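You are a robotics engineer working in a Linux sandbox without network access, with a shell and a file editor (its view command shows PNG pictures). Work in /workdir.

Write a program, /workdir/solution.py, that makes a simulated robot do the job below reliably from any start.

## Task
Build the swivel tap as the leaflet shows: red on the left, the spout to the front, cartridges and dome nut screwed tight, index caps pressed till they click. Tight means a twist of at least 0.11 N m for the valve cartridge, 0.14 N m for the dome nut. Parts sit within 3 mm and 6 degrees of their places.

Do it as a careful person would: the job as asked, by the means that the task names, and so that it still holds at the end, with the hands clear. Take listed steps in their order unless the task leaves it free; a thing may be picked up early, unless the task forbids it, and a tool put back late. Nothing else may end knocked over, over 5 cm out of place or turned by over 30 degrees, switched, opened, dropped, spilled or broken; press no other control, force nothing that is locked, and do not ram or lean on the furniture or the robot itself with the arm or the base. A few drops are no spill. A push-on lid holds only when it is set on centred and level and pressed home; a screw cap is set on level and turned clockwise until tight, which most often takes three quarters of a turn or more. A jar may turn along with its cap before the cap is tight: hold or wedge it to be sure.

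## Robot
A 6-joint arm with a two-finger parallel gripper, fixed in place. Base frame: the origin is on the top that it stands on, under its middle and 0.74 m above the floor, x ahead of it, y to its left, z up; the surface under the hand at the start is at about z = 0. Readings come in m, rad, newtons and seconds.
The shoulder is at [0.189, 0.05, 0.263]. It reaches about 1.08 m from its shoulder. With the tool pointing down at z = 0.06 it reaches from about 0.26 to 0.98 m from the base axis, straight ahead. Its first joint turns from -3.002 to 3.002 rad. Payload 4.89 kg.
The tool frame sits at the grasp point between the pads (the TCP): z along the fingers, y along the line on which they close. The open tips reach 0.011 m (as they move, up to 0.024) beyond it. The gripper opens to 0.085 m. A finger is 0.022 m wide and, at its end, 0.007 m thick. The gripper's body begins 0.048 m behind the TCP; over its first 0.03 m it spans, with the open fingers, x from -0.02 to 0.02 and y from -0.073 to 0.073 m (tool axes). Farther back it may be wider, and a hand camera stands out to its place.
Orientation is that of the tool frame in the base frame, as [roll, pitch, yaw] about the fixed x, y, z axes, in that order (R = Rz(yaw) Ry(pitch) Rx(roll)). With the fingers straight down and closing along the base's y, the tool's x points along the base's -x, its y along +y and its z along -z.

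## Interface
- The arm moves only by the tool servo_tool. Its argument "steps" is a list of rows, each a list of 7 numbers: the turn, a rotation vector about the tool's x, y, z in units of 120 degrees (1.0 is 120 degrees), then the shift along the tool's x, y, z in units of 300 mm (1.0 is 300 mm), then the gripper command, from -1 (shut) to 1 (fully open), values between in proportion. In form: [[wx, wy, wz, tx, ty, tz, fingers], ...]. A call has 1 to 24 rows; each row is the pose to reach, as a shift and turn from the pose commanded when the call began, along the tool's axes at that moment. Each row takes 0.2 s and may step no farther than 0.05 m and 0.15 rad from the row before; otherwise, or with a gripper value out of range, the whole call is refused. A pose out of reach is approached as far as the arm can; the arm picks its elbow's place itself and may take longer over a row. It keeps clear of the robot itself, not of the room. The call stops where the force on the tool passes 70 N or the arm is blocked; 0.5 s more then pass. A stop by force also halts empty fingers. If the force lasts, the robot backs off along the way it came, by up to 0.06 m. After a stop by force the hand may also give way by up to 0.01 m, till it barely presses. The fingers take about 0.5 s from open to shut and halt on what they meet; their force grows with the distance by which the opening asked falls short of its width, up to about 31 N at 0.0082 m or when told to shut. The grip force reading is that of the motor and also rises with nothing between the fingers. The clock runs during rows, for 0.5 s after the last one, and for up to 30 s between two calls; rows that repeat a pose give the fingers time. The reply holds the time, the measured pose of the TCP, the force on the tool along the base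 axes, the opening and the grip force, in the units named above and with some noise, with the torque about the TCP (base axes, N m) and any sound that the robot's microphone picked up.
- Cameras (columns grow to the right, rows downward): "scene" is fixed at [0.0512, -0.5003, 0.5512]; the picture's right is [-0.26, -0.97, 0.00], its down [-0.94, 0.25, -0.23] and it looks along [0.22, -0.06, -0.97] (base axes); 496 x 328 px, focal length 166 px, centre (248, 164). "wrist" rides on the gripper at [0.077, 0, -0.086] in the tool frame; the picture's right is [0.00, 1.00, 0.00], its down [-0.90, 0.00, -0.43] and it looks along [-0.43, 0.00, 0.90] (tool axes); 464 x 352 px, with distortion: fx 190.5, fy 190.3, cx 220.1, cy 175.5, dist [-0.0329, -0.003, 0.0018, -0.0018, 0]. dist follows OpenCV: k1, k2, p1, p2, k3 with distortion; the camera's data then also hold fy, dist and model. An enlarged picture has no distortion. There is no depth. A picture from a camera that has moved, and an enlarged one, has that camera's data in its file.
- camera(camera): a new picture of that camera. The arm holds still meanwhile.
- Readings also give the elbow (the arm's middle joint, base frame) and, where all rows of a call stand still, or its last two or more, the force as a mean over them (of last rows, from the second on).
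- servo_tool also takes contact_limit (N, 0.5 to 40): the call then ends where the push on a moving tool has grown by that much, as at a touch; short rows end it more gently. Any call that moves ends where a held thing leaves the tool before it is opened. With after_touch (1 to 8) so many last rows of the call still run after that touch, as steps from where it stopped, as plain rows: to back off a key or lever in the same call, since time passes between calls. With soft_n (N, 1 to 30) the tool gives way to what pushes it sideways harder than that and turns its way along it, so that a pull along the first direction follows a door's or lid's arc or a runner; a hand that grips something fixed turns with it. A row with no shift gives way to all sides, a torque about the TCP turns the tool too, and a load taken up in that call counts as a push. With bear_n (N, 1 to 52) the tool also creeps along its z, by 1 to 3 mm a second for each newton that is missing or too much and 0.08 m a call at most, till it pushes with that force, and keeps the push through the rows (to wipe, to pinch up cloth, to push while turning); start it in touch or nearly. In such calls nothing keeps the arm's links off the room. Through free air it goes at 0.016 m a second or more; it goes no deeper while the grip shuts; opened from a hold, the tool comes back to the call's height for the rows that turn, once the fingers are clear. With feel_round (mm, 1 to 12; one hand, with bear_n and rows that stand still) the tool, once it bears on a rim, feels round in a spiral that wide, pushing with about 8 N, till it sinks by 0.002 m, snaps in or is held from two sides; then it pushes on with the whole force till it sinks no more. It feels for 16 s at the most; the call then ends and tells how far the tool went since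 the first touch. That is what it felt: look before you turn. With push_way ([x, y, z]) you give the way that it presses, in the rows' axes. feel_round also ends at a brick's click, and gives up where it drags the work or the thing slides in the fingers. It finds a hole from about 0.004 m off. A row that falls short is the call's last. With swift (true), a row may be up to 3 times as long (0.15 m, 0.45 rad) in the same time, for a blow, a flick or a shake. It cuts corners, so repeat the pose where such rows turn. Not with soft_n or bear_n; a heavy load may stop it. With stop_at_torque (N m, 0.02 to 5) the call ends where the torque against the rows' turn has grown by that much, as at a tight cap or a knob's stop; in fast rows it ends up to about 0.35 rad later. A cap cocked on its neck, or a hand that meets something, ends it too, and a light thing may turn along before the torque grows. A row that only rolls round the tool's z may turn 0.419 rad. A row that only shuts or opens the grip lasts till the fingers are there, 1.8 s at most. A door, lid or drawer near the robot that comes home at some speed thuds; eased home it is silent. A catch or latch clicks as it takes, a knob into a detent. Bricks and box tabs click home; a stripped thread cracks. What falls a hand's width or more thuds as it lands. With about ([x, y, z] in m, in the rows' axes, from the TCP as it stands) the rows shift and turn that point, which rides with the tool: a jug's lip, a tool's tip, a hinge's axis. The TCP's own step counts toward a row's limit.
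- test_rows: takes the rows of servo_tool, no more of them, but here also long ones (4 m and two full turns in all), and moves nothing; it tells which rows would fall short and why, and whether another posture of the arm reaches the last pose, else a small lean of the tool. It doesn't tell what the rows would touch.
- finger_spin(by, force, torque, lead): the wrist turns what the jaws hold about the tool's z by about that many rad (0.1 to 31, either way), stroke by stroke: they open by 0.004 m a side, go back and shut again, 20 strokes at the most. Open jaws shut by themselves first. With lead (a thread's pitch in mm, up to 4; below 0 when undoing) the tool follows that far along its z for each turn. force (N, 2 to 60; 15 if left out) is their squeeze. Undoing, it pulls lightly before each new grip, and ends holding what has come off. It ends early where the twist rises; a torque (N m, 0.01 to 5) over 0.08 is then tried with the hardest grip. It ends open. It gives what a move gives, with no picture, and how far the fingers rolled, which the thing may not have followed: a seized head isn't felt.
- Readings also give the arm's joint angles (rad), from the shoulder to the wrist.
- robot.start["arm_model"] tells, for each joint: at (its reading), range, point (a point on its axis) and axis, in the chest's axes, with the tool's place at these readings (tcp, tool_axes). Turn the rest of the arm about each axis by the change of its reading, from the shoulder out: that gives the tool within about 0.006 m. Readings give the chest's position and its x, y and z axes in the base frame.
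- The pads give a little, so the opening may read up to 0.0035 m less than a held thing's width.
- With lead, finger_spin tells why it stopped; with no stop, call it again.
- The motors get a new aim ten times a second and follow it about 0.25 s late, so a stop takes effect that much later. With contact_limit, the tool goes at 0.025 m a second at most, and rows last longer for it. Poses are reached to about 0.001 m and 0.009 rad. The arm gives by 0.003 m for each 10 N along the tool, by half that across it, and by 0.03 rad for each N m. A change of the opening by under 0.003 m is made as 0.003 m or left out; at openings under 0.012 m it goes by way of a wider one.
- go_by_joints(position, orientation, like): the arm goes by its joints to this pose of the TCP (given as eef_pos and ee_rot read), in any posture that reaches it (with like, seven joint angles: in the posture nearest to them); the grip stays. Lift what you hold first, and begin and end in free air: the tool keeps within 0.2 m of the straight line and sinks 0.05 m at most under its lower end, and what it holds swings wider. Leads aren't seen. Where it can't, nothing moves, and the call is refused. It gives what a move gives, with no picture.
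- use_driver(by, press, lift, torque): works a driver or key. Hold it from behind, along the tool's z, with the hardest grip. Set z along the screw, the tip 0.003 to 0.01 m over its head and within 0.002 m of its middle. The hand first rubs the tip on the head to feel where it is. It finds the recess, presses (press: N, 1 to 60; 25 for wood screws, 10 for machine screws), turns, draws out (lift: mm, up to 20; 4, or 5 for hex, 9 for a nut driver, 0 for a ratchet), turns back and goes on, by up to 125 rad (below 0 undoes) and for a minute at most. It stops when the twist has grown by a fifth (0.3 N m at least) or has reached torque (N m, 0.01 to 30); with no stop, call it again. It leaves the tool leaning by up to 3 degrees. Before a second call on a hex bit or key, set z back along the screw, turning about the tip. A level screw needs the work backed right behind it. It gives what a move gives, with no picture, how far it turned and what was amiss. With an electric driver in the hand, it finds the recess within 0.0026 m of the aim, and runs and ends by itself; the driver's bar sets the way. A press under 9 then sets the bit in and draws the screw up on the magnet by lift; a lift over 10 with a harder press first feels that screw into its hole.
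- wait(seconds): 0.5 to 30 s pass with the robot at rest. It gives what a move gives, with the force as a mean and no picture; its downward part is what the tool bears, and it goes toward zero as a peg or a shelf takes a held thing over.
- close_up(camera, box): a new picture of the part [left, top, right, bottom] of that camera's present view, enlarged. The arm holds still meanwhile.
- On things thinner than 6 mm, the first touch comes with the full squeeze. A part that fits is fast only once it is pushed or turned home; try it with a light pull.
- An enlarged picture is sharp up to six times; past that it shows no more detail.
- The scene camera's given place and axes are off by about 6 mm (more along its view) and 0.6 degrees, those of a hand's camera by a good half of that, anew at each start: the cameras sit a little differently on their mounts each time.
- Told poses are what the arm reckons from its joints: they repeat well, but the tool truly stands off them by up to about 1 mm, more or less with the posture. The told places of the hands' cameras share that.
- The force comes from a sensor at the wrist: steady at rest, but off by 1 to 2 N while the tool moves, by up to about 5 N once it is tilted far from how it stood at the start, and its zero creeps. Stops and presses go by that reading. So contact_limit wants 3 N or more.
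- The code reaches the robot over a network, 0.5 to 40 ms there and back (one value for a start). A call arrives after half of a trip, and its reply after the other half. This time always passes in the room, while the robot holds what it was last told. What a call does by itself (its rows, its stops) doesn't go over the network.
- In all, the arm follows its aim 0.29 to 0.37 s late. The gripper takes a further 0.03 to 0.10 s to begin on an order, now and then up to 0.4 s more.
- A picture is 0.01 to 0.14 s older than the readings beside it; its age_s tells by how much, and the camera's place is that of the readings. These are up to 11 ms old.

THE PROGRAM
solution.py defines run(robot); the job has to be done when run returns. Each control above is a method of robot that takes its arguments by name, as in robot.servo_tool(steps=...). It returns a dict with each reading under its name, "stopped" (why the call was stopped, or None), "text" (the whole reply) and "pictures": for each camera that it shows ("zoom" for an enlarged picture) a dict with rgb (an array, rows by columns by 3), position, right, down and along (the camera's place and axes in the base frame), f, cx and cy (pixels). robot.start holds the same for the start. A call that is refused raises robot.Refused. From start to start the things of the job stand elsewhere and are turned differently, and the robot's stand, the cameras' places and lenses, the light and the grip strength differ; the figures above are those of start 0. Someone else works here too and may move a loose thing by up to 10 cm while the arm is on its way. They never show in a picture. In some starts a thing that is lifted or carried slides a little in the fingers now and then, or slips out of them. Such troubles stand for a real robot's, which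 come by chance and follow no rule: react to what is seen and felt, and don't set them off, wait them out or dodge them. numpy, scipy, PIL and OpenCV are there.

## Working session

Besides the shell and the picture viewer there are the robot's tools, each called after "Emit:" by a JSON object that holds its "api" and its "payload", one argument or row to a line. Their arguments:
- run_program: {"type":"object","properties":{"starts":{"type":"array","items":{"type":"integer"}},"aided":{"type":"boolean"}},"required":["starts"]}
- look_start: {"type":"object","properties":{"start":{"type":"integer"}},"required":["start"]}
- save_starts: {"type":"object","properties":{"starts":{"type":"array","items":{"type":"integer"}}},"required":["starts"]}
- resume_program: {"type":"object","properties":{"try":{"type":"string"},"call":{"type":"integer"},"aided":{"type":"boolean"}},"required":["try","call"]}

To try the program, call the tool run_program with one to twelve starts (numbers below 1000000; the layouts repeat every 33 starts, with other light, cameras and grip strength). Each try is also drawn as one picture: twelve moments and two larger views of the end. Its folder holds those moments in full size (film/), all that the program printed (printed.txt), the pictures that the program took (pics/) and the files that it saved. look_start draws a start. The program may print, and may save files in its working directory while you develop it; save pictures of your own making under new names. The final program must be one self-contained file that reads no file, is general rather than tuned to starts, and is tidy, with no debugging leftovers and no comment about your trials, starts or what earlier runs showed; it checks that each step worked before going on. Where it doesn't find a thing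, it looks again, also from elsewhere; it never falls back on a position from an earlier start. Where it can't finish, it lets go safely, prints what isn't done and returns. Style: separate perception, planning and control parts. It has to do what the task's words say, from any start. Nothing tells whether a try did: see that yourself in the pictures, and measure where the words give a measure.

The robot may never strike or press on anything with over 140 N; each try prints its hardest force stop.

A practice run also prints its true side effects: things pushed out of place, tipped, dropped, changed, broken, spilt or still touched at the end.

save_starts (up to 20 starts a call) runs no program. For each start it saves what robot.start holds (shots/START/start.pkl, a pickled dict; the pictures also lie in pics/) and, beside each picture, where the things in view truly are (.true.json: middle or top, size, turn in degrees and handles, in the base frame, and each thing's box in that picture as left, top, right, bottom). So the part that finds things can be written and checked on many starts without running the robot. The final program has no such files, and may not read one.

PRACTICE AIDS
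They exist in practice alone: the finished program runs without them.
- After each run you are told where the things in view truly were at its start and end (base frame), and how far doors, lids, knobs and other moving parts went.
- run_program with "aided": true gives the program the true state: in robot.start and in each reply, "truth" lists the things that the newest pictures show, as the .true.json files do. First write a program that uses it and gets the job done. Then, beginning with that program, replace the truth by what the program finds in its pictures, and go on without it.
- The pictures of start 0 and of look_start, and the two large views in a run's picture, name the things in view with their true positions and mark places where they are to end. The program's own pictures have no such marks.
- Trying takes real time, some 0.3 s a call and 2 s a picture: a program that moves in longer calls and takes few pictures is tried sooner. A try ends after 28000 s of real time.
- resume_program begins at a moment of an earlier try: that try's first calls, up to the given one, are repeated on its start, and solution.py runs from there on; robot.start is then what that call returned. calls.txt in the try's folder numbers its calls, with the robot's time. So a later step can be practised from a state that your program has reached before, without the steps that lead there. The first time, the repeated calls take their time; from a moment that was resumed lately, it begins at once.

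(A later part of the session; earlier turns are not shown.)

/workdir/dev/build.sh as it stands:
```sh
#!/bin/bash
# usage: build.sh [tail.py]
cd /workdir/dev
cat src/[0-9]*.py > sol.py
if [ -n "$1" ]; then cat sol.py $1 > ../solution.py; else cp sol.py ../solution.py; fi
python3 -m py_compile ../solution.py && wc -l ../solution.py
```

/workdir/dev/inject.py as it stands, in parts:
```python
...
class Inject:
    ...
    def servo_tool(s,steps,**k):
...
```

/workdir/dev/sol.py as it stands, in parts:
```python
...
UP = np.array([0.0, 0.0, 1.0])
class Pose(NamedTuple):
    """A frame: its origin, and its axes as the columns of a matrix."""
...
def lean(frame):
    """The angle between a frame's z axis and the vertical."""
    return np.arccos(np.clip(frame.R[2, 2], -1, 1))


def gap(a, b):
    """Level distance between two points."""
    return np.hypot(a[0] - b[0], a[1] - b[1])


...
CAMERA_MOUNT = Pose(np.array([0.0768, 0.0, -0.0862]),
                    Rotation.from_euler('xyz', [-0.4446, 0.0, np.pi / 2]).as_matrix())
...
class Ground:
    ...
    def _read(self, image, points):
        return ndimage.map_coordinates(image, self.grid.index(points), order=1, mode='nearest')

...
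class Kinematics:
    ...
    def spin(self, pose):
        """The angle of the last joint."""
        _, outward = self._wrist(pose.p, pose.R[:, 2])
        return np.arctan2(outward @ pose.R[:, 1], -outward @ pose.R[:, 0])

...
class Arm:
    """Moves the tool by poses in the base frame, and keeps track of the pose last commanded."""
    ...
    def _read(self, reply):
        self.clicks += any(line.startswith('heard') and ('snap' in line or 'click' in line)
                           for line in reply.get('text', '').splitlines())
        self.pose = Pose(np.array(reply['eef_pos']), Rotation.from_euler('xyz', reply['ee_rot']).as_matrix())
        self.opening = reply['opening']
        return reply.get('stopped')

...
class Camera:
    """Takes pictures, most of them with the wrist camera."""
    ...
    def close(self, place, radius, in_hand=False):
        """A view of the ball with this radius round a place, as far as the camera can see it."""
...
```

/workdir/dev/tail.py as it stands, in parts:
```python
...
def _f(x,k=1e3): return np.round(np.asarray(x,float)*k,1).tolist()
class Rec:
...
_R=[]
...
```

```bash
cd /workdir; cat dev/src/30_plan.py dev/src/32_choose.py
```

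```text
# ======================================================================================
# Planning
# ======================================================================================

def tool_axes(yaw, tilt=0.0):
    """Fingers down with the camera's side towards yaw; a tilt swings the fingers to that side."""
    return turn(yaw * UP) @ np.diag([1.0, -1.0, -1.0]) @ turn([0.0, tilt, 0.0])


class Kinematics:
    """What the arm can reach with its elbow up, and paths that keep the wrist off its stop."""

    SPIN_LIMIT = 2.9
    ELBOW_BACK = 0.14    # how far the elbow may lean behind the shoulder, where a wall may stand

    def __init__(self, start):
        model = start['arm_model']
        points = np.array(model['point']) + start['chest position']
        across = np.array(model['axis'][1])

        def length(a, b):
            return np.linalg.norm(np.cross(points[b] - points[a], across))

        self.shoulder = point(points[0], points[1][2])
        self.upper_arm, self.forearm = length(1, 3), length(3, 4)
        self.wrist_link = abs((points[6] - points[5]) @ model['axis'][5])
        self.side_offset = (points[5] - points[0]) @ across
        self.hand_length = np.linalg.norm(np.cross(np.array(model['tcp']) - model['point'][5], model['axis'][5]))

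    def _wrist(self, p, along):
        """Where the forearm ends, from the shoulder, and the way from there to the hand."""
        wrist = p - self.hand_length * along - self.shoulder
        radius = max(np.hypot(wrist[0], wrist[1]), self.side_offset)
        swing = bearing(wrist) - np.arcsin(self.side_offset / radius)
        across = heading(swing + np.pi / 2)
        outward = unit(np.cross(along, across))
        end = wrist - self.wrist_link * outward
        return np.array([end @ heading(swing), end[2]]), outward

    def spin(self, pose):
        """The angle of the last joint."""
        _, outward = self._wrist(pose.p, pose.R[:, 2])
        return np.arctan2(outward @ pose.R[:, 1], -outward @ pose.R[:, 0])

    def with_spin(self, p, along, spin):
        _, outward = self._wrist(p, along)
        x = turn(spin * along) @ -outward
        return Pose(p, np.stack([x, np.cross(along, x), along], 1))

    def slack(self, pose):
        """How far inside the arm's reach a pose lies; below zero when it is out of reach."""
        end, _ = self._wrist(pose.p, pose.R[:, 2])
        if abs(self.spin(pose)) > self.SPIN_LIMIT:
            return -1.0
        span = np.linalg.norm(end)
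        cosine = (self.upper_arm ** 2 + span ** 2 - self.forearm ** 2) / (2 * self.upper_arm * span)
        elbow = self.upper_arm * np.cos(bearing(end) + np.arccos(np.clip(cosine, -1, 1)))
        return min(self.upper_arm + self.forearm - 0.008 - span, end[0] - 0.135, elbow + self.ELBOW_BACK)

    def raised(self, pose, height):
        """The pose straight above this one that comes nearest to a height within the arm's reach."""
        higher = (pose.at_height(z) for z in np.arange(height, pose.p[2], -0.01))
        return next((other for other in higher if self.slack(other) > 0.004), pose)

    def path(self, start, goal, count=40):
        """Poses along the straight way, bent outward where that would pass close to the shoulder."""
        spins = self.spin(start), self.spin(goal)
        nearest = min(gap(start.p, self.shoulder), gap(goal.p, self.shoulder), 0.38)
        poses = []
        for s in np.linspace(0, 1, count):
            p = start.p + s * (goal.p - start.p)
            out = point(p - self.shoulder, 0)
            p = p + unit(out) * max(0.0, nearest - np.linalg.norm(out))
            along = unit((1 - s) * start.R[:, 2] + s * goal.R[:, 2])
            poses.append(self.with_spin(p, along, (1 - s) * spins[0] + s * spins[1]))
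        return poses


def hand_blocks(opening):
    """The fingers and the palm as blocks of eight corners, in the tool frame."""
    pad, tip = opening / 2, tip_reach(opening)
    knuckle = 0.064 + 0.11 * opening

    def block(half_x, *outline):
        return np.array([(x, y, z) for x in (-half_x, half_x) for y, z in outline])

    finger = [
        block(0.011, (pad, tip), (pad + 0.007, tip), (pad, tip - 0.04), (pad + 0.007, tip - 0.04)),
        block(0.009, (pad + 0.007, tip - 0.006), (pad + 0.0135, tip - 0.006),
              (pad + 0.007, tip - 0.04), (pad + 0.0135, tip - 0.04)),
        block(0.019, (pad, tip - 0.038), (pad + 0.016, tip - 0.038), (0.004, -0.075), (0.022, -0.075)),
        block(0.014, (pad + 0.014, tip - 0.039), (pad + 0.033, tip - 0.039), (0.035, -0.085), (knuckle, -0.085)),
    ]
    palm = block(0.02, (-0.018, -0.048), (0.018, -0.048), (-0.04, -0.085), (0.04, -0.085))
    return finger + [corners * (1, -1, 1) for corners in finger] + [palm]


@lru_cache
def hand_points(opening):
    """Points spread over the hand, its camera and the wrist, in the tool frame."""
    def box(xs, ys, zs):
        return np.array([(x, y, z) for x in xs for z in zs for y in ys])

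    blocks = hand_blocks(opening) + [box((0.058, 0.102), (-0.017, 0.017), (-0.076, -0.118)),
                                     box((-0.058, -0.03), (-0.019, 0.019), (-0.082, -0.13))]
    points = []
    for corners in blocks:
        cube = corners.reshape(2, 2, 2, 3)
        for axis in range(3):
            span = np.linalg.norm(np.diff(cube, axis=axis), axis=-1).max()
            shares = np.linspace(0, 1, int(span / (0.012 if axis == 1 else 0.009)) + 2)
            cube = np.moveaxis(np.tensordot(np.stack([1 - shares, shares], 1), cube, (1, axis)), 0, axis)
        points.append(cube.reshape(-1, 3))
    points += [circle(16) * 0.04 - z * UP for z in np.arange(0.088, 0.3, 0.03)]
    return np.concatenate(points)


class Obstacles:
    """Upright posts (place, radius, top) and blocks (frame, half sizes, top) on the ground."""

    def __init__(self, posts, blocks, ground):
        self.places, self.radii, self.tops = (np.array(column) for column in zip(*posts))
        self.blocks, self.ground = blocks, ground

    def clearance(self, points, headroom=1.5 * MM):
        """The least level distance from the points to what they don't pass over with this headroom."""
        least = 0.1 if self.ground is None else min(0.1, self.ground.clearance(points, headroom))
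        low = points[points[:, 2] - headroom < self.tops.max()]
        if len(low) == 0:
            return least
        near = np.linalg.norm(self.places[:, :2] - low[:, :2].mean(0), axis=1) < 0.25
        beside = np.linalg.norm(low[:, None, :2] - self.places[near, :2], axis=-1) - self.radii[near]
        least = beside[low[:, 2:] - headroom < self.tops[near]].min(initial=least)
        for frame, half, top in self.blocks:
            over = np.abs(frame.to_local(low[low[:, 2] - headroom < top])[:, :2]) - half
            least = (np.linalg.norm(np.maximum(over, 0), axis=1) + np.minimum(over.max(1), 0)).min(initial=least)
        return least


class Bench:
    """What is known of the work: the body, the stand, the loose parts and what is built."""

    def __init__(self, body):
        self.body, self.stand, self.ground = body, None, None
        self.loose, self.built = [], []

    def seated(self, kind, station):
        """A part as it is when it is home, with its x axis to the front."""
        return Part(kind, self.body.carry(Pose(point((STATION[station], 0), kind.seat), turn(-np.pi / 2 * UP))))

    def finished(self):
        return [self.seated(*step) for step in STEPS]

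    def on_axis(self, place):
        """The fittings and built parts that stand at a place, as (radius, top)."""
        return [(radius, top) for foot, radius, top in self._posts(self.built) if gap(foot, place) < 6 * MM]

    def _posts(self, parts):
        return ([post for part in parts for post in part.posts()]
                + [(self.body.to_base([STATION[name], 0, 0]), *size) for name, size in FITTINGS.items()])

    def obstacles(self, parts=None, apart_from=None):
        """The body, the stand and the parts (all, unless some are given).

        With apart_from, a part, that part is left out, and so is all that stands on its axis.
        """
        parts = self.loose + self.built if parts is None else parts
        posts = self._posts(part for part in parts if part is not apart_from)
        blocks = [(self.body, BOARD_HALF, BOARD_TOP), (self.body, DECK_HALF, DECK_TOP), (self.body, BAR_HALF, BAR_TOP)]
        if self.stand is not None:
            posts.append((self.stand.to_base([STAND_PLACES['peg'], 0, 0]), PEG_RADIUS, PEG_TOP))
            blocks.append((self.stand, STAND_HALF, STAND_TOP))
        if apart_from is not None:
            posts = [post for post in posts if gap(post[0], apart_from.frame.p) > 6 * MM]
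        return Obstacles(posts, blocks, self.ground)


class Grip(NamedTuple):
    """A way to hold a part."""
    hold: Pose               # the tool's pose in the part's frame
    width: float
    use: str                 # one of USES
    rest: Pose = None        # the part's frame as it is set down at the origin
    opening: float = None    # of the fingers as they come and go


# What a grip is for, each the way to the one before: to fit a part to the tap, to stand it on its foot,
# to lay it on its side, or only to shift it on its head.
USES = ('fit', 'stand', 'lay', 'shift')


class Option(NamedTuple):
    """A pose to travel to, and what is planned from there."""
    cost: float
    above: Pose
    target: Pose = None
    grip: Grip = None
    sequel: 'Option' = None    # what has to be within reach afterwards


def hold_at(width, tips, yaw, tilt, aside=0.0):
    """The tool's pose round an upright axis, with the lowest corner of the fingertips at `tips`.

    With `aside`, the axis runs that far from the middle of the pads.
    """
    R = tool_axes(yaw, tilt)
    crossing = aside - np.sign(tilt) * np.interp(abs(tilt), np.radians([0, 20, 45]), [0, 7.5 * MM, 10 * MM])
    height = tips + (11 * MM + np.sign(tilt) * crossing) * abs(np.sin(tilt))
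    return Pose(height * UP - R @ (crossing, 0, tip_reach(width)), R)


def hold_across(kind, R, leans):
    """The tool's pose with these axes round a squat part, as deep as the table lets the fingertips
    reach while the part leans about its x axis by each of these angles."""
    asides, depths = np.linspace(-8, 8, 17) * MM, 6 * MM
    for angle in leans:
        up = (turn([angle, 0, 0]) @ R)[2]
        middle = kind.radius * np.sin(angle) + kind.height / 2 * abs(np.cos(angle))
        depths = np.minimum(depths, (middle - 1.5 * MM - asides * up[0] - 11 * MM * abs(up[0])) / -up[2])
    best = np.argmax(depths - 0.1 * abs(asides))
    return Pose(kind.height / 2 * UP + R @ (-asides[best], 0, depths[best] - tip_reach(kind.width)), R)


def resting(kind, axes):
    """The frame over the origin in which a part with these axes touches the table."""
    return Pose(-Part(kind, Pose(np.zeros(3), axes)).surface()[:, 2].min() * UP, axes)


class Planner:
    """Ranks viewpoints, grips, ways to fit or set down a part, and routes between them."""

    YAWS = np.radians(np.arange(0, 360, 15))
    SIDEWAYS = np.radians([90, -90])
    TILTS = np.radians([10, 20, 30, 45, 55, -10, -20, -30, -45, -55])
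    EDGE_HOLDS = [(0.0, 5.5 * MM), (0.17, 9 * MM), (0.35, 12.5 * MM)]    # tilt, and how far beside the pads' middle
    LINE_OF_SIGHT = unit(np.array([-0.14, 0.0, 1.0]))    # the middle of what the fingers leave free
    WORK_AREA = (0.425, 0.275)                           # half sizes round the body, for what is set down
    OVER_LOOSE, OVER_TAP = 0.095, 0.152                  # heights that clear any loose part, and the tap

    def __init__(self, kinematics, bench):
        self.kinematics, self.bench = kinematics, bench

    def _strain(self, now, *poses):
        """A cost for poses at the edge of the reach or far from the present one; None beyond it."""
        slack = min(self.kinematics.slack(pose) for pose in poses)
        if slack < 4 * MM:
            return None
        spin = self.kinematics.spin(poses[0])
        return (0.5 * ramp(slack, 0.04, 0.0) + 0.3 * ramp(abs(spin), 2.3, 2.9)
                + 0.03 * abs(spin - self.kinematics.spin(now)))

    @staticmethod
    def _ranked(options):
        return sorted(options, key=lambda option: option.cost)

    @staticmethod
    def _lifted(pose, points, height):
        """The pose straight above this one at which the lowest of these points has that height."""
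        return pose.shifted((height - pose.to_base(points)[:, 2].min()) * UP)

    def viewpoints(self, now, place, distance):
        """Poses that show a place from about straight above."""
        options = []
        for tilt, yaw in product(np.radians([8, 0, 18, -10, 28, -20, 40, -32]), self.YAWS):
            R = tool_axes(yaw, tilt)
            pose = Pose(place - R @ (CAMERA_MOUNT.p + distance * self.LINE_OF_SIGHT), R)
            strain = self._strain(now, pose)
            if strain is not None:
                options.append(Option(strain + 2 * abs(tilt - np.radians(8)) + 0.4 * gap(pose.p, now.p), pose))
        return self._in_open_air(self._ranked(options))

    def side_steps(self, pose, side):
        """Poses that show what this one shows from more to one side."""
        return self._in_open_air(Option(0, pose.shifted(side * step * pose.R[:, 1] + rise * UP))
                                 for step, rise in ((0.08, 0.0), (0.08, 0.05), (0.05, 0.0)))

    def _in_open_air(self, options):
        obstacles = self.bench.obstacles()
        return (option for option in options
                if obstacles.clearance(option.above.to_base(hand_points(FULL_OPENING)[::3]), 0.012) > 0.015)

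    def _holds(self, part):
        """The ways to hold a part, as (grip, cost)."""
        if not part.lies:
            return self._upright_holds(part)
        if part.kind is SPOUT:
            return chain(self._holds_of_spout(part), self._upright_holds(part))
        return self._holds_of_cartridge(part) if part.kind in TOPPLING else self._holds_of_cylinder(part)

    def _upright_holds(self, part):
        """Holds on a part from its top: straight ones to fit it, and others to stand it elsewhere."""
        kind = part.kind
        rest = resting(kind, turn([0, NOSE_DIP * (kind is SPOUT), 0]))
        for tilt, yaw in product((0.0, *self.TILTS), self.SIDEWAYS if kind is SPOUT else self.YAWS):
            hold = hold_at(kind.width, kind.tips, yaw, tilt)
            if tilt == 0 and (kind is not SPOUT or self._can_fit_spout(hold)):
                yield Grip(hold, kind.width, 'fit', rest), 0.0
            else:
                yield Grip(hold, kind.width, 'stand', rest), 1.5 + 2 * abs(tilt) + 0.2 * (tilt < 0)
        if kind is not SPOUT and self._crowded(part):
            for (tilt, aside), side, yaw in product(self.EDGE_HOLDS, (1, -1), np.radians(np.arange(0, 360, 5))):
                hold = hold_at(kind.width, kind.tips, yaw, side * tilt, side * aside)
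                yield Grip(hold, kind.width, 'stand', rest), 1.2 + 4 * tilt

    def _holds_of_spout(self, part):
        """Holds to lay a fallen spout elsewhere: by its tube, or by its hub if it is on its head."""
        if part.on_head:
            for tilt, yaw in product(np.radians([45, 55, -45, -55]), self.SIDEWAYS):
                hold = Pose(SPOUT.height * UP, UPSIDE_DOWN).carry(hold_at(SPOUT.width, SPOUT.tips, yaw, tilt))
                yield self._to_lay(SPOUT, hold, SPOUT.width), 6.0
        else:
            for k in (3, 4, 5):
                yield from self._laying_holds(part, TUBE[k], TUBE[k + 1] - TUBE[k - 1], 2 * TUBE_RADIUS, 3 + k)

    def _holds_of_cartridge(self, part):
        """Holds to stand a fallen cartridge up, or to lay it elsewhere: by its hexagon, its stem or its ends."""
        for tilt, yaw in product(np.radians([45, 55]), self.SIDEWAYS):
            for tips, aside in ((15 * MM, 0.0), (9 * MM, 6 * MM)):
                hold = hold_at(HEXAGON_WIDTH, tips, yaw, tilt, aside)
                yield Grip(hold, HEXAGON_WIDTH, 'stand', resting(part.kind, np.eye(3))), 3 + aside / 0.01
        for height, width, cost in ((20, HEXAGON_WIDTH, 6), (10, HEXAGON_WIDTH, 7), (31, HEXAGON_WIDTH, 7),
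                                    (54, 8 * MM, 9)):
            yield from self._laying_holds(part, height * MM * UP, UP, width, cost)
        yield from self._laying_holds(part, part.kind.height / 2 * UP, np.eye(3)[0], part.kind.height, 10)

    def _holds_of_cylinder(self, part):
        """Holds to turn a squat part from its head onto its side, or from there till it drops onto its foot;
        and holds to take it where there is room for that."""
        kind, before = part.kind, lean(part.frame)
        use, after = ('lay', np.pi / 2) if part.on_head else ('stand', np.radians(25))
        for tilt, side in product(np.radians([10, 22, 35, 45, 55]), (1, -1)):
            last_tilt = before - after - tilt
            if abs(last_tilt) < np.radians(56):
                R = turn([-before, 0, 0]) @ tool_axes(side * np.pi / 2, side * tilt)
                hold, rest = hold_across(kind, R, (before, after)), resting(kind, turn([after, 0, 0]))
                for spun in (level_frame((0, 0), yaw) for yaw in (self.YAWS if part.on_head else (0.0,))):
                    yield Grip(spun.carry(hold), kind.width, use, rest.carry(spun.inverse())), 3 + abs(tilt - last_tilt)
        if part.on_head:
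            flip = Pose(kind.height * UP, UPSIDE_DOWN)
            for grip, cost in self._upright_holds(part.turned_over()):
                yield Grip(flip.carry(grip.hold), kind.width, 'shift', flip), 6 + cost
        else:
            yield from self._laying_holds(part, kind.height / 2 * UP, UP, kind.width, 6)
            yield from self._laying_holds(part, kind.height / 2 * UP, np.eye(3)[0], kind.height, 7)

    def _laying_holds(self, part, place, way, width, cost):
        """Holds from above on a place of a part, with the pads along a way; both are in the part's frame."""
        place = part.frame.to_base(place)
        site = part.frame.inverse().carry(level_frame(place, bearing(part.frame.R @ way)))
        for depth, tilt, yaw in product((7 * MM, 4 * MM), (0.0, *self.TILTS), (0.0, np.pi)):
            hold = site.carry(hold_at(width, max(place[2] - depth, 1.5 * MM), yaw, tilt))
            yield self._to_lay(part.kind, hold, width), cost + 2 * abs(tilt) + 0.5 * (depth < 5 * MM)

    @staticmethod
    def _to_lay(kind, hold, width):
        return Grip(hold, width, 'lay', resting(kind, min(on_its_side(kind), key=lambda R: (R @ hold.R)[2, 2])))

    def _crowded(self, part):
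        """Whether a part stands so close to something that only the edge of the pads may get at it."""
        return self.bench.obstacles(apart_from=part).clearance(part.frame.p[None]) < part.kind.radius + 0.015

    def _can_fit_spout(self, hold):
        return self.kinematics.slack(self.bench.seated(SPOUT, 'middle').frame.carry(hold)) > 0.01

    def _free_grips(self, now, part, obstacles, uses):
        """The grips for these uses that are in reach and leave the hand clear."""
        for grip, cost in self._holds(part):
            pose, width = part.frame.carry(grip.hold), grip.width
            if grip.use not in uses or pose.R[2, 2] > -0.55 or abs(pose.R[2, 1]) > 0.45:
                continue
            above = self._lifted(pose, hand_points(width), self.OVER_LOOSE)
            above = above.at_height(max(above.p[2], pose.p[2] + part.kind.height - part.kind.tips + 0.015))
            strain = self._strain(now, pose, above)
            lowest = min(each.to_base(hand_points(width))[:, 2].min() for each in (pose, grip.rest.carry(grip.hold)))
            if strain is None or lowest < 0.5 * MM:
                continue
            for spare, extra_cost in ((14 * MM, 0.0), (7 * MM, 0.5)):
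                clearance = obstacles.clearance(pose.to_base(hand_points(width + spare)))
                if clearance > 2 * MM:
                    sight = np.linspace(part.top, above.to_base(CAMERA_MOUNT.p), 20)
                    cost += 0.8 * ramp(clearance, 15 * MM, 0.0) + 0.4 * (obstacles.clearance(sight) < part.kind.radius)
                    yield Option(cost + strain + extra_cost, above, pose, grip._replace(opening=width + spare))
                    break

    def grips(self, now, part):
        return self._ranked(self._free_grips(now, part, self.bench.obstacles(apart_from=part), USES))

    def _ease(self, now, part, others):
        """How well a part can be gripped among these others: 3 for fitting it and with room to spare,
        2 with room to spare, 1 barely, 0 not at all."""
        ease = 0
        for option in self._free_grips(now, part, self.bench.obstacles(others), USES):
            roomy = option.grip.opening > option.grip.width + 0.01
            ease = max(ease, 1 + roomy + (roomy and option.grip.use == 'fit'))
            if ease == 3:
                break
        return ease

    def hemmed_in(self, now, coming):
        """The loose parts that get harder to grip once another part is on the tap."""
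        def suffers(part):
            after = self._ease(now, part, self.bench.built + [coming])
            return after < 3 and after < self._ease(now, part, self.bench.built)

        return [part for part in self.bench.loose
                if part.kind is not coming.kind and gap(part.frame.p, coming.frame.p) < 0.25 and suffers(part)]

    def crowding(self, now, part):
        """A neighbour that has to be moved away before a part can be gripped, if there is one."""
        others = sorted((other for other in self.bench.loose if other is not part),
                        key=lambda other: min(gap(place, part.frame.p) for place, _, _ in other.posts()))
        for count in range(4):
            if self._ease(now, part, others[count:] + self.bench.built):
                return next((other for other in others[:count] if self.grips(now, other)), None)
        return None

    def fittings(self, now, seated, grip):
        """The ways to bring a held part over its station."""
        obstacles = self.bench.obstacles(apart_from=seated)
        options = []
        for yaw in (0.0,) if seated.kind is SPOUT else self.YAWS:
            frame = Pose(seated.frame.p, turn(yaw * UP) @ seated.frame.R)
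            pose, above = frame.carry(grip.hold), frame.at_height(self.OVER_TAP).carry(grip.hold)
            strain = self._strain(now, pose, above)
            clearance = obstacles.clearance(pose.to_base(hand_points(grip.width + 10 * MM)))
            if strain is not None and clearance > 0:
                options.append(Option(strain + 0.2 * abs(self.kinematics.spin(pose))
                                      + ramp(clearance, 15 * MM, 0.0), above, pose))
        return self._ranked(options)

    def straddles(self, now, spout):
        """The ways to bring the fingers down to both sides of the spout's tube."""
        options = []
        for yaw in (0.0, np.pi):
            hold = hold_at(2 * TUBE_RADIUS, TUBE[6, 2] - TUBE_RADIUS, yaw, 0.0).shifted(point(TUBE[6], 0))
            pose = spout.frame.carry(hold)
            above = pose.shifted(0.055 * UP)
            strain = self._strain(now, pose, above)
            if strain is not None:
                options.append(Option(strain, above, pose, Grip(hold, 2 * TUBE_RADIUS + 2 * MM, 'fit', opening=0.04)))
        return self._ranked(options)

    def set_downs(self, now, part, grip):
        """The ways to set a held part down where it can be gripped better, the nearest first."""
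        kind, bench = part.kind, self.bench
        next_use = USES[max(USES.index(grip.use) - 1, 0)]
        obstacles = bench.obstacles([other for other in bench.loose if other is not part] + bench.finished())
        spots = Grid(bench.body, self.WORK_AREA, 0.025).floor.reshape(-1, 3)
        spots = [spot for spot in spots[bench.ground.room(spots) > 0.1]
                 if gap(spot, part.frame.p) > 0.04
                 and self.kinematics.slack(self.kinematics.with_spin(point(spot, 0.1), -UP, 0.0)) > 0.09
                 and obstacles.clearance(spot + circle(12) * kind.radius) > 0.045]
        for spot in sorted(spots, key=lambda spot: gap(spot, now.p)):
            options = []
            for yaw in self.YAWS[::2]:
                placed = Part(kind, level_frame(spot, yaw).carry(grip.rest))
                pose = placed.frame.carry(grip.hold)
                outline = np.concatenate([placed.surface(), pose.to_base(hand_points(grip.opening))])
                above = pose.shifted(self.OVER_LOOSE * UP)
                strain = self._strain(now, pose, above)
                if (strain is None or outline[:, 2].min() < -3 * MM or obstacles.clearance(outline) < 0.015
                        or bench.ground.room(placed.surface()).min() < 0.03
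                        or (np.abs(bench.body.to_local(placed.surface())[:, :2]) > self.WORK_AREA).any()):
                    continue
                sequel = next(self._free_grips(now, placed.settled(), obstacles, (next_use,)), None)
                if sequel is not None:
                    options.append(Option(strain, above, pose, sequel=sequel))
            yield from self._ranked(options)[:2]

    def routes(self, start, goal, points):
        """Lists of poses that take these points of the tool to a goal, over all that is in the way."""
        obstacles = self.bench.obstacles()
        floor = min(self.OVER_LOOSE, *(pose.to_base(points)[:, 2].min() for pose in (start, goal))) - 5 * MM

        def clear(a, b):
            for pose in self.kinematics.path(a, b, 16):
                swept = pose.to_base(points)
                if swept[:, 2].min() < floor or obstacles.clearance(swept, 0.012) < 0.012:
                    return False
            return True

        for by_the_tap in (False, True):
            for height in (0.0, 0.17, 0.2, 0.23, 0.27, 0.32, 0.37):
                legs = [self.kinematics.raised(pose, height) for pose in (start, goal)]
                if by_the_tap:
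                    spin = np.mean([self.kinematics.spin(pose) for pose in legs])
                    legs.insert(1, self.over_tap(max(height, 0.25), spin))
                if all(clear(a, b) for a, b in zip(legs, legs[1:])):
                    yield legs + [goal]
                    break

    def over_tap(self, height, spin=0.0):
        return self.kinematics.with_spin(point(self.bench.body.p, height), -UP, spin)
```

```bash
cd /workdir; grep -n -E "#1(7[0-9]|8[0-3]) " runs/032_start78/log.txt | cut -c1-230; echo; grep -n -E "#1(7[9]|8[0-9]|9[01]) " runs/026_start6/log.txt | cut -c1-230; echo; cat tmp/sm.sh; cat tmp/lg.sh
```

```text
186:      #170 262s servo_ 24  [626.0, -218.0, 191.0] F [0.6, -0.1, -1.0] w 24.5 40.8 
187:      #171 263s servo_ 1  [626.0, -218.2, 190.9] F [0.4, 0.2, -1.1] w 24.5 40.7 
188:      go #171  -> <opt 0.08 [625.8, -217.9, 190.9] > 0.0s
190:          held #172 <red cartridge [626.3, -218.3, 152.0] lean 0.4 yaw 134.8 s 1.00> -> <red cartridge [625.3, -218.1, 151.9] lean 0.2 yaw 134.8 s 0.94> moved [1.0, -0.3, 0.1] 
191:      #173 267s servo_ 13 {'contact_limit': 6} [626.0, -217.9, 117.6] F [0.7, 0.1, -0.6] w 24.5 40.9 
192:      #174 268s servo_ 2  [626.0, -217.9, 117.3] F [0.7, 0.1, -0.4] w 24.5 41.1 
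193:      #175 269s servo_ 2  [626.0, -217.9, 117.3] F [0.6, -0.1, -0.6] w 24.5 40.9 
194:      #176 270s servo_ 2  [626.9, -217.2, 117.1] F [0.4, 0.2, -0.8] w 24.5 41.1 
195:      #177 271s servo_ 2  [626.6, -218.8, 118.1] F [0.3, 0.1, -0.9] w 24.5 41.0 
196:      #178 273s servo_ 5 {'contact_limit': 6} [626.6, -218.3, 107.4] F [0.2, -0.1, -2.1] w 22.1 40.8 stopped in row 5: the force on the tool changed by as much as was asked; the commanded pose now lies on the row's line, as fa
198:      #179 292s finger 0 {'by': 14.0, 'force': 20, 'torque': 0.2, 'lead': 2.0} [626.9, -217.0, 106.6] F [0.5, -0.4, -1.0] w 0.0 32.7 fingers rolled: 2.618 the grip shut on nothing
202:      #180 293s servo_ 1  [626.9, -217.0, 106.5] F [0.6, -0.4, -0.8] w 7.9 0.0 
203:      #181 296s servo_ 8  [627.2, -217.0, 200.3] F [0.9, -0.5, -0.8] w 7.9 0.0 
205:      #183 298s servo_ 7  [689.8, -217.7, 202.8] F [0.8, 0.2, -1.2] w 7.9 0.0 
206:        go #183  -> <opt 0.03 [690.0, -217.9, 203.0] > 0.0s

198:      #180 276s servo_ 8  [597.0, 287.5, 190.4] F [0.5, -0.2, -0.9] w 21.9 36.6 
199:      go #180  -> <opt 0.01 [596.8, 287.6, 190.9] > 0.0s
201:          held #181 <red cartridge [596.9, 287.3, 151.5] lean 0.3 yaw -44.8 s 1.00> -> <red cartridge [596.7, 287.0, 151.7] lean 1.2 yaw -44.8 s 0.96> moved [0.3, -0.3, -0.2] 
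202:      #182 280s servo_ 13 {'contact_limit': 6} [597.4, 287.6, 117.6] F [-0.5, -0.2, -0.3] w 21.9 36.7 
203:      #183 281s servo_ 2  [597.1, 288.5, 117.2] F [0.0, 0.0, -1.1] w 21.9 36.7 
204:      #184 282s servo_ 2  [597.1, 288.5, 117.2] F [0.0, -0.2, -1.1] w 21.9 36.9 
205:      #185 283s servo_ 2  [597.1, 288.4, 117.9] F [0.4, -0.4, -0.9] w 21.9 36.5 
206:      #186 284s servo_ 5 {'contact_limit': 6} [596.9, 288.3, 108.7] F [-2.6, 0.6, -1.2] w 21.9 36.7 stopped in row 5: the force on the tool changed by as much as was asked; the commanded pose now lies on the row's line, as far
208:      #187 305s finger 0 {'by': 14.0, 'force': 20, 'torque': 0.2, 'lead': 2.0} [596.7, 279.6, 111.8] F [0.0, -0.9, -0.3] w 0.0 29.3 fingers rolled: 2.618 the grip shut on nothing
212:      #188 306s servo_ 1  [596.7, 279.6, 111.9] F [0.0, -0.6, -0.5] w 8.1 0.2 
213:      #189 308s servo_ 7  [596.8, 279.8, 199.9] F [0.3, -0.9, -0.2] w 8.1 0.2 
214:      #191 310s servo_ 7  [641.9, 332.8, 203.5] F [0.1, -0.9, -0.6] w 8.1 0.1 
215:      go #191  -> <opt 0.03 [642.2, 333.0, 203.0] > 0.0s

#!/bin/bash
# summary of a batch: sm.sh 020
for d in $(ls -d /workdir/runs/$1_* | sort -V); do echo "== $(basename $d) $(tail -1 $d/printed.txt | cut -c1-80)"; grep -n '!! \|SLID\|Traceback\|Error\|swing_spout\|take_again\|feel_round' $d/log.txt | awk '{$1=$1};1' | awk -F'!! [a-z_]* ' '{ if (NF>1) { if ($2==last) next; last=$2 } else last=""; print}' | sed 's/held \(#[0-9]*\) <\([a-z ]*\)\[.*-> <.*lean/held \1 \2 lean/; s/yaw [-0-9.]* //' | cut -c1-150 | head -${2:-8}; done
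#!/bin/bash
# lg.sh RUN [from-pattern] : the log without plain moves and survey lists
grep -v '^      #\|^        <\|^ *go #\|look_closely #' /workdir/runs/$1/log.txt | sed 's/^ *//' | cut -c1-${2:-230}
```

```bash
cd /workdir; for r in runs/028_*; do echo $r; grep -n -B3 -A3 -E "fasten <(red|blue) cartr|fasten <dome" $r/log.txt | cut -c1-200 | grep -E "#" ; done | head -90
```

```text
runs/028_start36
67-      #69 94s servo_ 2  [522.7, -130.3, 116.7] F [0.1, 0.5, -1.2] w 23.9 35.7 
68-      #70 95s servo_ 2  [522.1, -130.8, 115.6] F [-0.3, 0.6, -1.2] w 23.9 35.7 
69-      #71 96s servo_ 4 {'contact_limit': 6} [522.6, -131.0, 106.8] F [0.2, 0.7, 0.3] w 22.0 35.7 stopped in row 4: the force on the tool changed by as much as was asked; the commanded pose now lies
71-      #72 148s finger 0 {'by': 14.0, 'force': 20, 'torque': 0.2, 'lead': 2.0} [523.1, -132.5, 102.6] F [0.2, 0.2, -0.4] w 34.0 0.0 fingers rolled: 13.998 
72-      #73 182s finger 0 {'by': 14.0, 'force': 20, 'torque': 0.2, 'lead': 2.0} [523.8, -131.1, 101.4] F [-0.1, 0.7, -0.4] w 33.1 0.1 fingers rolled: 4.381 the twist at the wrist rose to the torque a
73-      #74 183s servo_ 1  [523.8, -131.1, 101.5] F [-0.4, 0.8, -0.7] w 33.1 0.0 
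108-      #99 219s servo_ 5 {'contact_limit': 6} [673.9, -130.1, 110.1] F [-0.1, 0.5, -0.8] w 22.3 35.9 stopped in row 5: the force on the tool changed by as much as was asked; the commanded pose now 
109-          held #100 <blue cartridge [674.7, -130.6, 70.9] lean 0.3 yaw -29.9 s 1.00> -> <blue cartridge [674.6, -130.0, 71.3] lean 0.4 yaw -29.9 s 0.95> moved [0.3, 0.4, -0.4] 
110-      #101 220s servo_ 2 {'contact_limit': 14} [673.3, -129.9, 106.8] F [-6.6, 1.8, 3.6] w 22.0 35.8 
112-      #102 272s finger 0 {'by': 14.0, 'force': 20, 'torque': 0.2, 'lead': 2.0} [674.6, -132.5, 103.9] F [0.1, 0.4, -1.1] w 34.0 0.1 fingers rolled: 13.998 
113-      #103 306s finger 0 {'by': 14.0, 'force': 20, 'torque': 0.2, 'lead': 2.0} [675.3, -131.6, 102.5] F [0.4, 0.4, -0.6] w 33.1 0.0 fingers rolled: 4.555 the twist at the wrist rose to the torque 
114-      #104 307s servo_ 1  [675.3, -131.6, 102.5] F [0.2, 0.4, -0.7] w 33.1 0.1 
468-      #355 690s servo_ 2  [597.7, -130.6, 148.2] F [0.4, 0.4, -1.4] w 33.1 35.7 
469-      #356 691s servo_ 2  [597.8, -130.6, 147.9] F [0.5, 0.0, -1.0] w 33.1 35.4 
470-      #357 692s servo_ 3 {'contact_limit': 6} [597.9, -130.6, 142.6] F [-0.2, 0.7, -0.1] w 33.1 35.6 stopped in row 3: the force on the tool changed by as much as was asked; the commanded pose now
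472-      #358 746s finger 0 {'by': 14.0, 'force': 20, 'torque': 0.22, 'lead': 1.75} [598.3, -132.0, 139.1] F [-0.5, 0.4, -0.3] w 50.0 0.1 fingers rolled: 13.998 
473-      #359 809s finger 0 {'by': 14.0, 'force': 20, 'torque': 0.22, 'lead': 1.75} [600.0, -132.2, 136.4] F [0.1, 0.4, -0.6] w 48.8 0.1 fingers rolled: 13.998 
474-      #360 857s finger 0 {'by': 14.0, 'force': 20, 'torque': 0.22, 'lead': 1.75} [599.9, -131.5, 133.1] F [0.2, 0.0, -0.9] w 48.8 0.0 fingers rolled: 9.442 the twist at the wrist rose to the torqu
runs/028_start41
154-      #133 197s servo_ 13 {'contact_limit': 6} [472.2, -81.1, 117.8] F [-0.3, 0.6, -0.7] w 22.5 41.0 
155-      #134 198s servo_ 2  [472.0, -80.0, 117.3] F [-0.7, 0.2, -0.8] w 22.5 40.6 
156-      #135 200s servo_ 4 {'contact_limit': 6} [470.9, -80.2, 107.4] F [-0.6, -0.1, 0.4] w 22.5 40.8 stopped in row 4: the force on the tool changed by as much as was asked; the commanded pose now 
158-      #136 251s finger 0 {'by': 14.0, 'force': 20, 'torque': 0.2, 'lead': 2.0} [473.1, -82.2, 102.5] F [0.0, 0.1, 0.6] w 34.0 0.0 fingers rolled: 13.998 
159-      #137 285s finger 0 {'by': 14.0, 'force': 20, 'torque': 0.2, 'lead': 2.0} [473.2, -81.7, 101.1] F [-0.3, 0.7, 0.2] w 33.3 0.3 fingers rolled: 4.712 the twist at the wrist rose to the torque a
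160-      #138 286s servo_ 1  [473.2, -81.7, 101.1] F [0.0, 0.6, 0.0] w 33.3 0.1 
189-          held #157 <blue cartridge [624.9, -81.0, 152.4] lean 0.5 yaw -15.0 s 1.00> -> <blue cartridge [625.1, -80.7, 151.9] lean 0.2 yaw -15.0 s 0.90> moved [-0.0, 0.3, 0.4] 
190-      #158 317s servo_ 13 {'contact_limit': 6} [625.1, -80.8, 117.2] F [-0.2, 0.6, -0.5] w 24.0 41.0 
191-      #159 318s servo_ 4 {'contact_limit': 6} [624.4, -81.1, 107.2] F [-2.1, 0.0, 4.2] w 23.2 40.7 
193-      #160 377s finger 0 {'by': 14.0, 'force': 20, 'torque': 0.2, 'lead': 2.0} [624.5, -82.9, 102.5] F [-0.8, 0.7, 0.2] w 34.8 0.0 fingers rolled: 13.998 
194-      #161 413s finger 0 {'by': 14.0, 'force': 20, 'torque': 0.2, 'lead': 2.0} [625.3, -80.8, 101.2] F [-0.3, 0.8, 0.1] w 33.3 0.0 fingers rolled: 4.974 the twist at the wrist rose to the torque a
195-      #162 414s servo_ 1  [625.2, -80.8, 101.2] F [-0.1, 0.9, -0.1] w 33.3 0.0 
755-      #580 1097s servo_ 6 {'contact_limit': 6} [549.1, -80.1, 148.1] F [-0.7, -0.1, 0.5] w 33.3 41.2 
756-      #581 1098s servo_ 2  [549.1, -81.3, 147.6] F [-0.4, 0.4, -0.1] w 33.3 40.8 
757-      #582 1099s servo_ 3 {'contact_limit': 6} [549.0, -81.4, 142.1] F [-1.6, 0.0, 1.7] w 33.3 40.8 
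759-      #583 1153s finger 0 {'by': 14.0, 'force': 20, 'torque': 0.22, 'lead': 1.75} [548.5, -82.3, 138.2] F [-0.3, 0.5, 0.5] w 50.5 0.1 fingers rolled: 13.998 
760-      #584 1216s finger 0 {'by': 14.0, 'force': 20, 'torque': 0.22, 'lead': 1.75} [549.3, -81.1, 134.0] F [-0.4, 0.3, 0.7] w 50.0 0.1 fingers rolled: 13.998 
761-      #585 1266s finger 0 {'by': 14.0, 'force': 20, 'torque': 0.22, 'lead': 1.75} [549.1, -81.4, 129.8] F [-0.6, 0.2, 0.5] w 49.5 0.0 fingers rolled: 9.425 the twist at the wrist rose to the torqu
runs/028_start43
72-      #74 92s servo_ 5 {'contact_limit': 6} [218.3, -374.9, 109.1] F [-0.9, 0.5, -1.1] w 22.0 38.9 stopped in row 5: the force on the tool changed by as much as was asked; the commanded pose now li
73-          held #75 <red cartridge [218.2, -373.8, 70.0] lean 0.4 yaw -135.0 s 1.00> -> <red cartridge [218.5, -373.9, 70.9] lean 0.4 yaw -135.0 s 0.95> moved [-0.1, 0.3, -0.9] 
74-      #76 93s servo_ 2 {'contact_limit': 14} [218.2, -374.4, 107.0] F [-0.1, 0.5, 2.6] w 22.0 38.2 
76-      #77 143s finger 0 {'by': 14.0, 'force': 20, 'torque': 0.2, 'lead': 2.0} [217.7, -374.2, 102.8] F [0.1, -0.4, 0.2] w 32.7 0.1 fingers rolled: 13.998 
77-      #78 176s finger 0 {'by': 14.0, 'force': 20, 'torque': 0.2, 'lead': 2.0} [217.7, -374.3, 101.4] F [-0.4, -0.1, -0.3] w 33.1 0.1 fingers rolled: 4.747 the twist at the wrist rose to the torque 
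78-      #79 177s servo_ 1  [217.7, -374.3, 101.4] F [-0.3, -0.1, -0.2] w 33.1 0.2 
115-      #106 217s servo_ 2  [217.4, -526.7, 117.7] F [0.0, -0.1, -0.9] w 24.7 39.2 
116-      #107 218s servo_ 2  [218.2, -525.3, 117.4] F [0.0, -0.7, -0.9] w 24.7 38.3 
117-      #108 219s servo_ 4 {'contact_limit': 6} [217.9, -525.4, 107.3] F [-0.3, 0.2, 0.6] w 24.7 38.9 stopped in row 4: the force on the tool changed by as much as was asked; the commanded pose now 
119-      #109 271s finger 0 {'by': 14.0, 'force': 20, 'torque': 0.2, 'lead': 2.0} [217.3, -526.1, 102.1] F [-0.1, 0.7, 0.2] w 37.2 0.1 fingers rolled: 13.998 
120-      #110 306s finger 0 {'by': 14.0, 'force': 20, 'torque': 0.2, 'lead': 2.0} [217.8, -526.2, 100.6] F [0.2, 0.0, 0.4] w 37.2 0.1 fingers rolled: 4.73 the twist at the wrist rose to the torque as
121-      #111 307s servo_ 1  [217.8, -526.2, 100.6] F [0.1, 0.1, 0.3] w 31.9 0.1 
776-      #633 891s servo_ 2  [218.6, -449.5, 148.5] F [-0.6, 0.4, 0.1] w 33.4 39.0 
777-      #634 892s servo_ 2  [218.5, -449.7, 149.4] F [-0.3, 0.2, -0.1] w 33.4 38.9 
778-      #635 894s servo_ 3 {'contact_limit': 6} [218.0, -449.6, 142.9] F [-0.1, 0.6, 0.9] w 33.4 39.3 stopped in row 3: the force on the tool changed by as much as was asked; the commanded pose now 
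780-      #636 947s finger 0 {'by': 14.0, 'force': 20, 'torque': 0.22, 'lead': 1.75} [217.8, -450.0, 138.6] F [-0.3, 0.7, -0.2] w 50.9 0.0 fingers rolled: 13.998 
781-      #637 1009s finger 0 {'by': 14.0, 'force': 20, 'torque': 0.22, 'lead': 1.75} [217.9, -450.3, 135.3] F [-0.5, 0.5, -0.2] w 50.9 0.0 fingers rolled: 13.998 
782-      #638 1059s finger 0 {'by': 14.0, 'force': 20, 'torque': 0.22, 'lead': 1.75} [217.9, -449.9, 132.5] F [-0.2, 0.8, -0.4] w 50.9 0.0 fingers rolled: 9.547 the twist at the wrist rose to the tor
runs/028_start46
97-      #95 126s servo_ 2  [624.9, -67.5, 119.5] F [0.6, 0.8, -0.3] w 22.1 38.2 
98-      #96 127s servo_ 2  [624.6, -66.6, 119.1] F [0.3, 0.6, 0.1] w 22.1 37.8 
99-      #97 129s servo_ 4 {'contact_limit': 6} [624.5, -67.4, 109.4] F [0.1, 0.7, 1.2] w 22.1 37.5 stopped in row 4: the force on the tool changed by as much as was asked; the commanded pose now lies
101-      #98 177s finger 0 {'by': 14.0, 'force': 20, 'torque': 0.2, 'lead': 2.0} [626.1, -67.7, 104.7] F [-0.5, 0.7, 0.3] w 32.7 0.1 fingers rolled: 13.998 
102-      #99 210s finger 0 {'by': 14.0, 'force': 20, 'torque': 0.2, 'lead': 2.0} [625.4, -67.5, 102.8] F [-0.5, 0.8, 0.5] w 33.3 0.1 fingers rolled: 4.765 the twist at the wrist rose to the torque as
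103-      #100 211s servo_ 1  [625.5, -67.5, 102.8] F [-0.6, 0.8, 0.5] w 33.3 0.0 
138-      #125 245s servo_ 2  [474.5, -67.5, 133.1] F [-0.2, 0.9, -0.2] w 17.5 37.8 
139-      #126 246s servo_ 2  [473.6, -68.6, 132.8] F [0.7, 1.2, -0.1] w 17.5 37.4 
140-      #127 248s servo_ 5 {'contact_limit': 6} [474.0, -67.7, 122.3] F [-0.3, 1.0, 1.2] w 17.5 37.7 stopped in row 5: the force on the tool changed by as much as was asked; the commanded pose now l
142-      #128 249s servo_ 1  [474.0, -67.7, 122.3] F [-0.1, 0.8, 0.8] w 31.7 0.1 
143-      #129 250s servo_ 6 {'contact_limit': 6} [474.1, -67.5, 107.0] F [0.4, 0.7, 1.1] w 31.7 0.0 
144-      #130 301s finger 0 {'by': 14.0, 'force': 20, 'torque': 0.2, 'lead': 2.0} [474.2, -67.4, 102.2] F [0.1, 0.0, 0.8] w 38.0 0.1 fingers rolled: 13.998 
525-      #407 732s servo_ 2  [550.0, -67.1, 148.1] F [-0.4, 1.0, -0.3] w 32.3 37.6 
526-      #408 733s servo_ 2  [550.0, -67.1, 148.2] F [-0.5, 1.0, -0.2] w 32.3 37.8 
527-      #409 735s servo_ 3 {'contact_limit': 6} [549.4, -67.2, 142.2] F [-0.2, 1.4, 0.2] w 32.3 37.6 stopped in row 3: the force on the tool changed by as much as was asked; the commanded pose now l
529-      #410 786s finger 0 {'by': 14.0, 'force': 20, 'torque': 0.22, 'lead': 1.75} [549.8, -67.9, 139.3] F [0.6, 0.9, 0.4] w 48.8 0.1 fingers rolled: 13.998 
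530-      #411 849s finger 0 {'by': 14.0, 'force': 20, 'torque': 0.22, 'lead': 1.75} [549.8, -67.9, 134.9] F [0.3, 0.2, 0.1] w 48.8 0.0 fingers rolled: 13.998 
531-      #412 898s finger 0 {'by': 14.0, 'force': 20, 'torque': 0.22, 'lead': 1.75} [550.2, -68.1, 132.4] F [0.0, 0.7, -0.1] w 48.8 0.1 fingers rolled: 9.477 the twist at the wrist rose to the torque
runs/028_start48
69-      #71 89s servo_ 2  [430.0, -525.9, 117.3] F [-0.1, -0.2, -0.7] w 24.5 31.8 
70-      #72 90s servo_ 2  [428.9, -526.1, 116.9] F [0.0, -0.2, -0.6] w 24.5 32.0 
71-      #73 92s servo_ 5 {'contact_limit': 6} [429.6, -525.2, 106.5] F [-0.1, 0.0, 1.2] w 24.1 32.0 stopped in row 5: the force on the tool changed by as much as was asked; the commanded pose now lie
73-      #74 144s finger 0 {'by': 14.0, 'force': 20, 'torque': 0.2, 'lead': 2.0} [429.4, -525.4, 102.6] F [-0.1, 0.3, 0.1] w 36.0 0.1 fingers rolled: 13.998 
74-      #75 171s finger 0 {'by': 14.0, 'force': 20, 'torque': 0.2, 'lead': 2.0} [430.2, -525.2, 101.5] F [-0.1, -0.2, 0.0] w 34.0 0.1 fingers rolled: 3.56 the twist at the wrist rose to the torque as
75-      #76 172s servo_ 1  [430.2, -525.2, 101.5] F [-0.2, -0.4, 0.1] w 31.3 0.0 
109-      #100 209s servo_ 2  [322.0, -418.5, 117.2] F [-0.2, -0.4, 0.0] w 22.1 31.7 
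110-      #101 210s servo_ 2  [321.4, -417.5, 116.9] F [-0.5, -0.5, -0.4] w 22.1 31.7 
111-      #102 212s servo_ 5 {'contact_limit': 6} [322.4, -417.7, 106.4] F [-0.1, -0.7, 0.8] w 22.1 31.9 stopped in row 5: the force on the tool changed by as much as was asked; the commanded pose now
113-      #103 264s finger 0 {'by': 14.0, 'force': 20, 'torque': 0.2, 'lead': 2.0} [321.7, -417.8, 102.3] F [-0.2, -0.3, -0.2] w 34.0 0.1 fingers rolled: 13.998 
114-      #104 297s finger 0 {'by': 14.0, 'force': 20, 'torque': 0.2, 'lead': 2.0} [322.1, -417.4, 100.9] F [-0.5, -0.1, 0.1] w 33.3 0.1 fingers rolled: 4.695 the twist at the wrist rose to the torque
115-      #105 298s servo_ 1  [322.1, -417.5, 100.9] F [-0.4, 0.0, 0.4] w 33.3 0.1 
614-      #479 798s servo_ 2  [376.2, -471.3, 148.1] F [-0.3, -0.6, -0.5] w 32.6 31.6 
```

```bash
cd /workdir/dev; cat > exp_spin.py <<'EOF'


def run(robot):
    robot=Rec(robot); _R[:]=[robot]; arm=Arm(robot); cam=Camera.__new__(Camera); cam.robot=robot; cam.arm=arm; cam.mount=CAMERA_MOUNT
    cam.lens=dict(rgb=np.zeros((352,464,3)),f=190.5,cx=220.1,cy=175.5); arm.asked_opening=0
    def snap(tag):
        cam.close(arm.pose.p+0.0*UP,0.045,True); T=[(u['centre'],u['yaw'],u['tilt']) for u in robot.truth if 'cartr' in u['name'] and gap(u['centre'],arm.pose.p)<0.1]
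        print(tag,_f(arm.pose.p),round(np.degrees(lean(Pose(0,-arm.pose.R))),2),round(np.degrees(arm.kinematics.spin(arm.pose))),_f(arm.opening),T)
    r=robot.servo_tool(steps=[[0,0,0,0,0,0,-1]]*3,bear_n=8); arm._read(r); print(r['t'],r['force'],r['stopped'],_f(arm.pose.p))
    r=robot.finger_spin(by=2.618,force=20,torque=0.2,lead=2.0); arm._read(r); print(r['t'],r['stopped']); snap('spin')
EOF
cat trace.py exp_spin.py > tail.py; ./build.sh tail.py; sed -n 176,182p ../runs/032_start78/calls.txt; sed -n 184,189p ../runs/026_start6/calls.txt
```

```text
2310 ../solution.py
176 269.0 s servo_tool
177 270.0 s servo_tool
178 271.0 s servo_tool
179 272.6 s servo_tool
180 292.4 s finger_spin
181 293.4 s servo_tool
182 295.6 s servo_tool
184 280.6 s servo_tool
185 281.6 s servo_tool
186 282.6 s servo_tool
187 284.2 s servo_tool
188 305.1 s finger_spin
189 306.1 s servo_tool
```

Emit:
{"api": "resume_program", "payload": {
  "try": "032_start78",
  "call": 179,
  "aided": true
}}

```text
start 78: the program ran to its end; ended at 282 s after 3 calls; force stops 0; side effects: none; picture: runs/038_start78/film.png
truly, at the start (base frame, m): base ring middle [0.417, -0.117, 0.005], turned -117.0 degrees; valve shroud middle [0.596, -0.031, 0.015], turned -20.0 degrees; fluted handle middle [0.777, -0.375, 0.012], turned 135.0 degrees; base ring middle [0.844, -0.172, 0.005], turned -105.0 degrees; valve shroud middle [0.515, -0.427, 0.015], turned -125.0 degrees; fluted handle middle [0.369, -0.237, 0.012], turned -90.0 degrees; swivel spout middle [0.157, -0.369, 0.048], turned -155.0 degrees; valve cartridge middle [0.263, -0.418, 0.041], turned -175.0 degrees; index cap middle [0.549, -0.345, 0.006], turned -99.0 degrees; valve cartridge middle [0.318, -0.413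, 0.041], turned -175.0 degrees; index cap middle [0.395, -0.322, 0.006], turned 163.0 degrees; dome nut middle [0.281, -0.256, 0.01], turned 137.0 degrees
truly, at the end (base frame, m): base ring middle [0.417, -0.117, 0.005], turned -117.0 degrees; valve shroud middle [0.596, -0.031, 0.015], turned -20.0 degrees; fluted handle middle [0.777, -0.375, 0.012], turned 135.0 degrees; valve shroud middle [0.515, -0.427, 0.015], turned -125.0 degrees; fluted handle middle [0.369, -0.237, 0.012], turned -90.0 degrees; bearing ring middle [0.719, -0.224, 0.005], turned -164.0 degrees; swivel spout middle [0.157, -0.369, 0.048], turned -155.0 degrees; valve cartridge middle [0.626, -0.218, 0.102], turned -30.0 degrees; index cap middle [0.549, -0.345, 0.006], turned -99.0 degrees; valve cartridge middle [0.318, -0.413, 0.041], turned -175.0 degrees; dome nut middle [0.281, -0.256, 0.01], turned 137.0 degrees; leaflet middle [0.55, -0.596, 0.133], turned -180.0 degrees; peg stand middle [0.243, -0.42, 0.027], turned -175.0 degrees
273.8 [-2.3, 2.7, 11.5] None [626.9, -218.6, 106.9]
281.8 None
spin [626.6, -218.2, 101.4] 0.35 146 32.9 [([0.626, -0.218, 0.102], -30.0, 0)]
```

Emit:
{"api": "resume_program", "payload": {
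  "try": "026_start6",
  "call": 187,
  "aided": true
}}

```text
start 6: the program ran to its end; ended at 294 s after 3 calls; force stops 0; side effects: none; picture: runs/039_start6/film.png
truly, at the start (base frame, m): base ring middle [0.455, 0.268, 0.005], turned -31.0 degrees; valve shroud middle [0.639, 0.164, 0.015], turned -127.0 degrees; fluted handle middle [0.45, 0.369, 0.012], turned 53.0 degrees; base ring middle [0.795, 0.317, 0.005], turned -8.0 degrees; valve shroud middle [0.394, 0.089, 0.015], turned 53.0 degrees; fluted handle middle [0.56, 0.381, 0.012], turned -39.0 degrees; bearing ring middle [0.841, 0.48, 0.005], turned 165.0 degrees; swivel spout middle [0.354, -0.085, 0.048], turned -109.0 degrees; valve cartridge middle [0.464, -0.044, 0.041], turned -130.0 degrees; index cap middle [0.591, 0.086, 0.006], turned -160.0 degrees; valve cartridge middle [0.499, -0.002, 0.041], turned -130.0 degrees; index cap middle [0.652, 0.077, 0.006], turned -120.0 degrees; dome nut middle [0.385, 0.012, 0.01], turned -113.0 degrees; peg stand middle [0.451, -0.059, 0.027], turned -130.0 degrees; masking tape roll middle [0.451, -0.409, 0.012], turned -135.0 degrees
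truly, at the end (base frame, m): base ring middle [0.455, 0.268, 0.005], turned -31.0 degrees; valve shroud middle [0.639, 0.164, 0.015], turned -127.0 degrees; fluted handle middle [0.45, 0.369, 0.012], turned 53.0 degrees; base ring middle [0.795, 0.317, 0.005], turned -8.0 degrees; valve shroud middle [0.394, 0.089, 0.015], turned 53.0 degrees; fluted handle middle [0.56, 0.381, 0.012], turned -39.0 degrees; bearing ring middle [0.841, 0.48, 0.005], turned 165.0 degrees; swivel spout middle [0.354, -0.085, 0.048], turned -109.0 degrees; valve cartridge middle [0.597, 0.288, 0.102], turned -45.0 degrees; valve cartridge middle [0.499, -0.002, 0.041], turned -130.0 degrees; index cap middle [0.652, 0.077, 0.006], turned -120.0 degrees; dome nut middle [0.385, 0.012, 0.01], turned -113.0 degrees; leaflet middle [0.854, 0.066, 0.133], turned -131.0 degrees; peg stand middle [0.451, -0.059, 0.027], turned -130.0 degrees
285.4 [-4.2, -1.5, 11.3] None [597.0, 288.0, 106.7]
293.6 None
spin [597.1, 288.9, 101.4] 0.15 150 32.7 [([0.597, 0.288, 0.102], -45.0, 0)]
```

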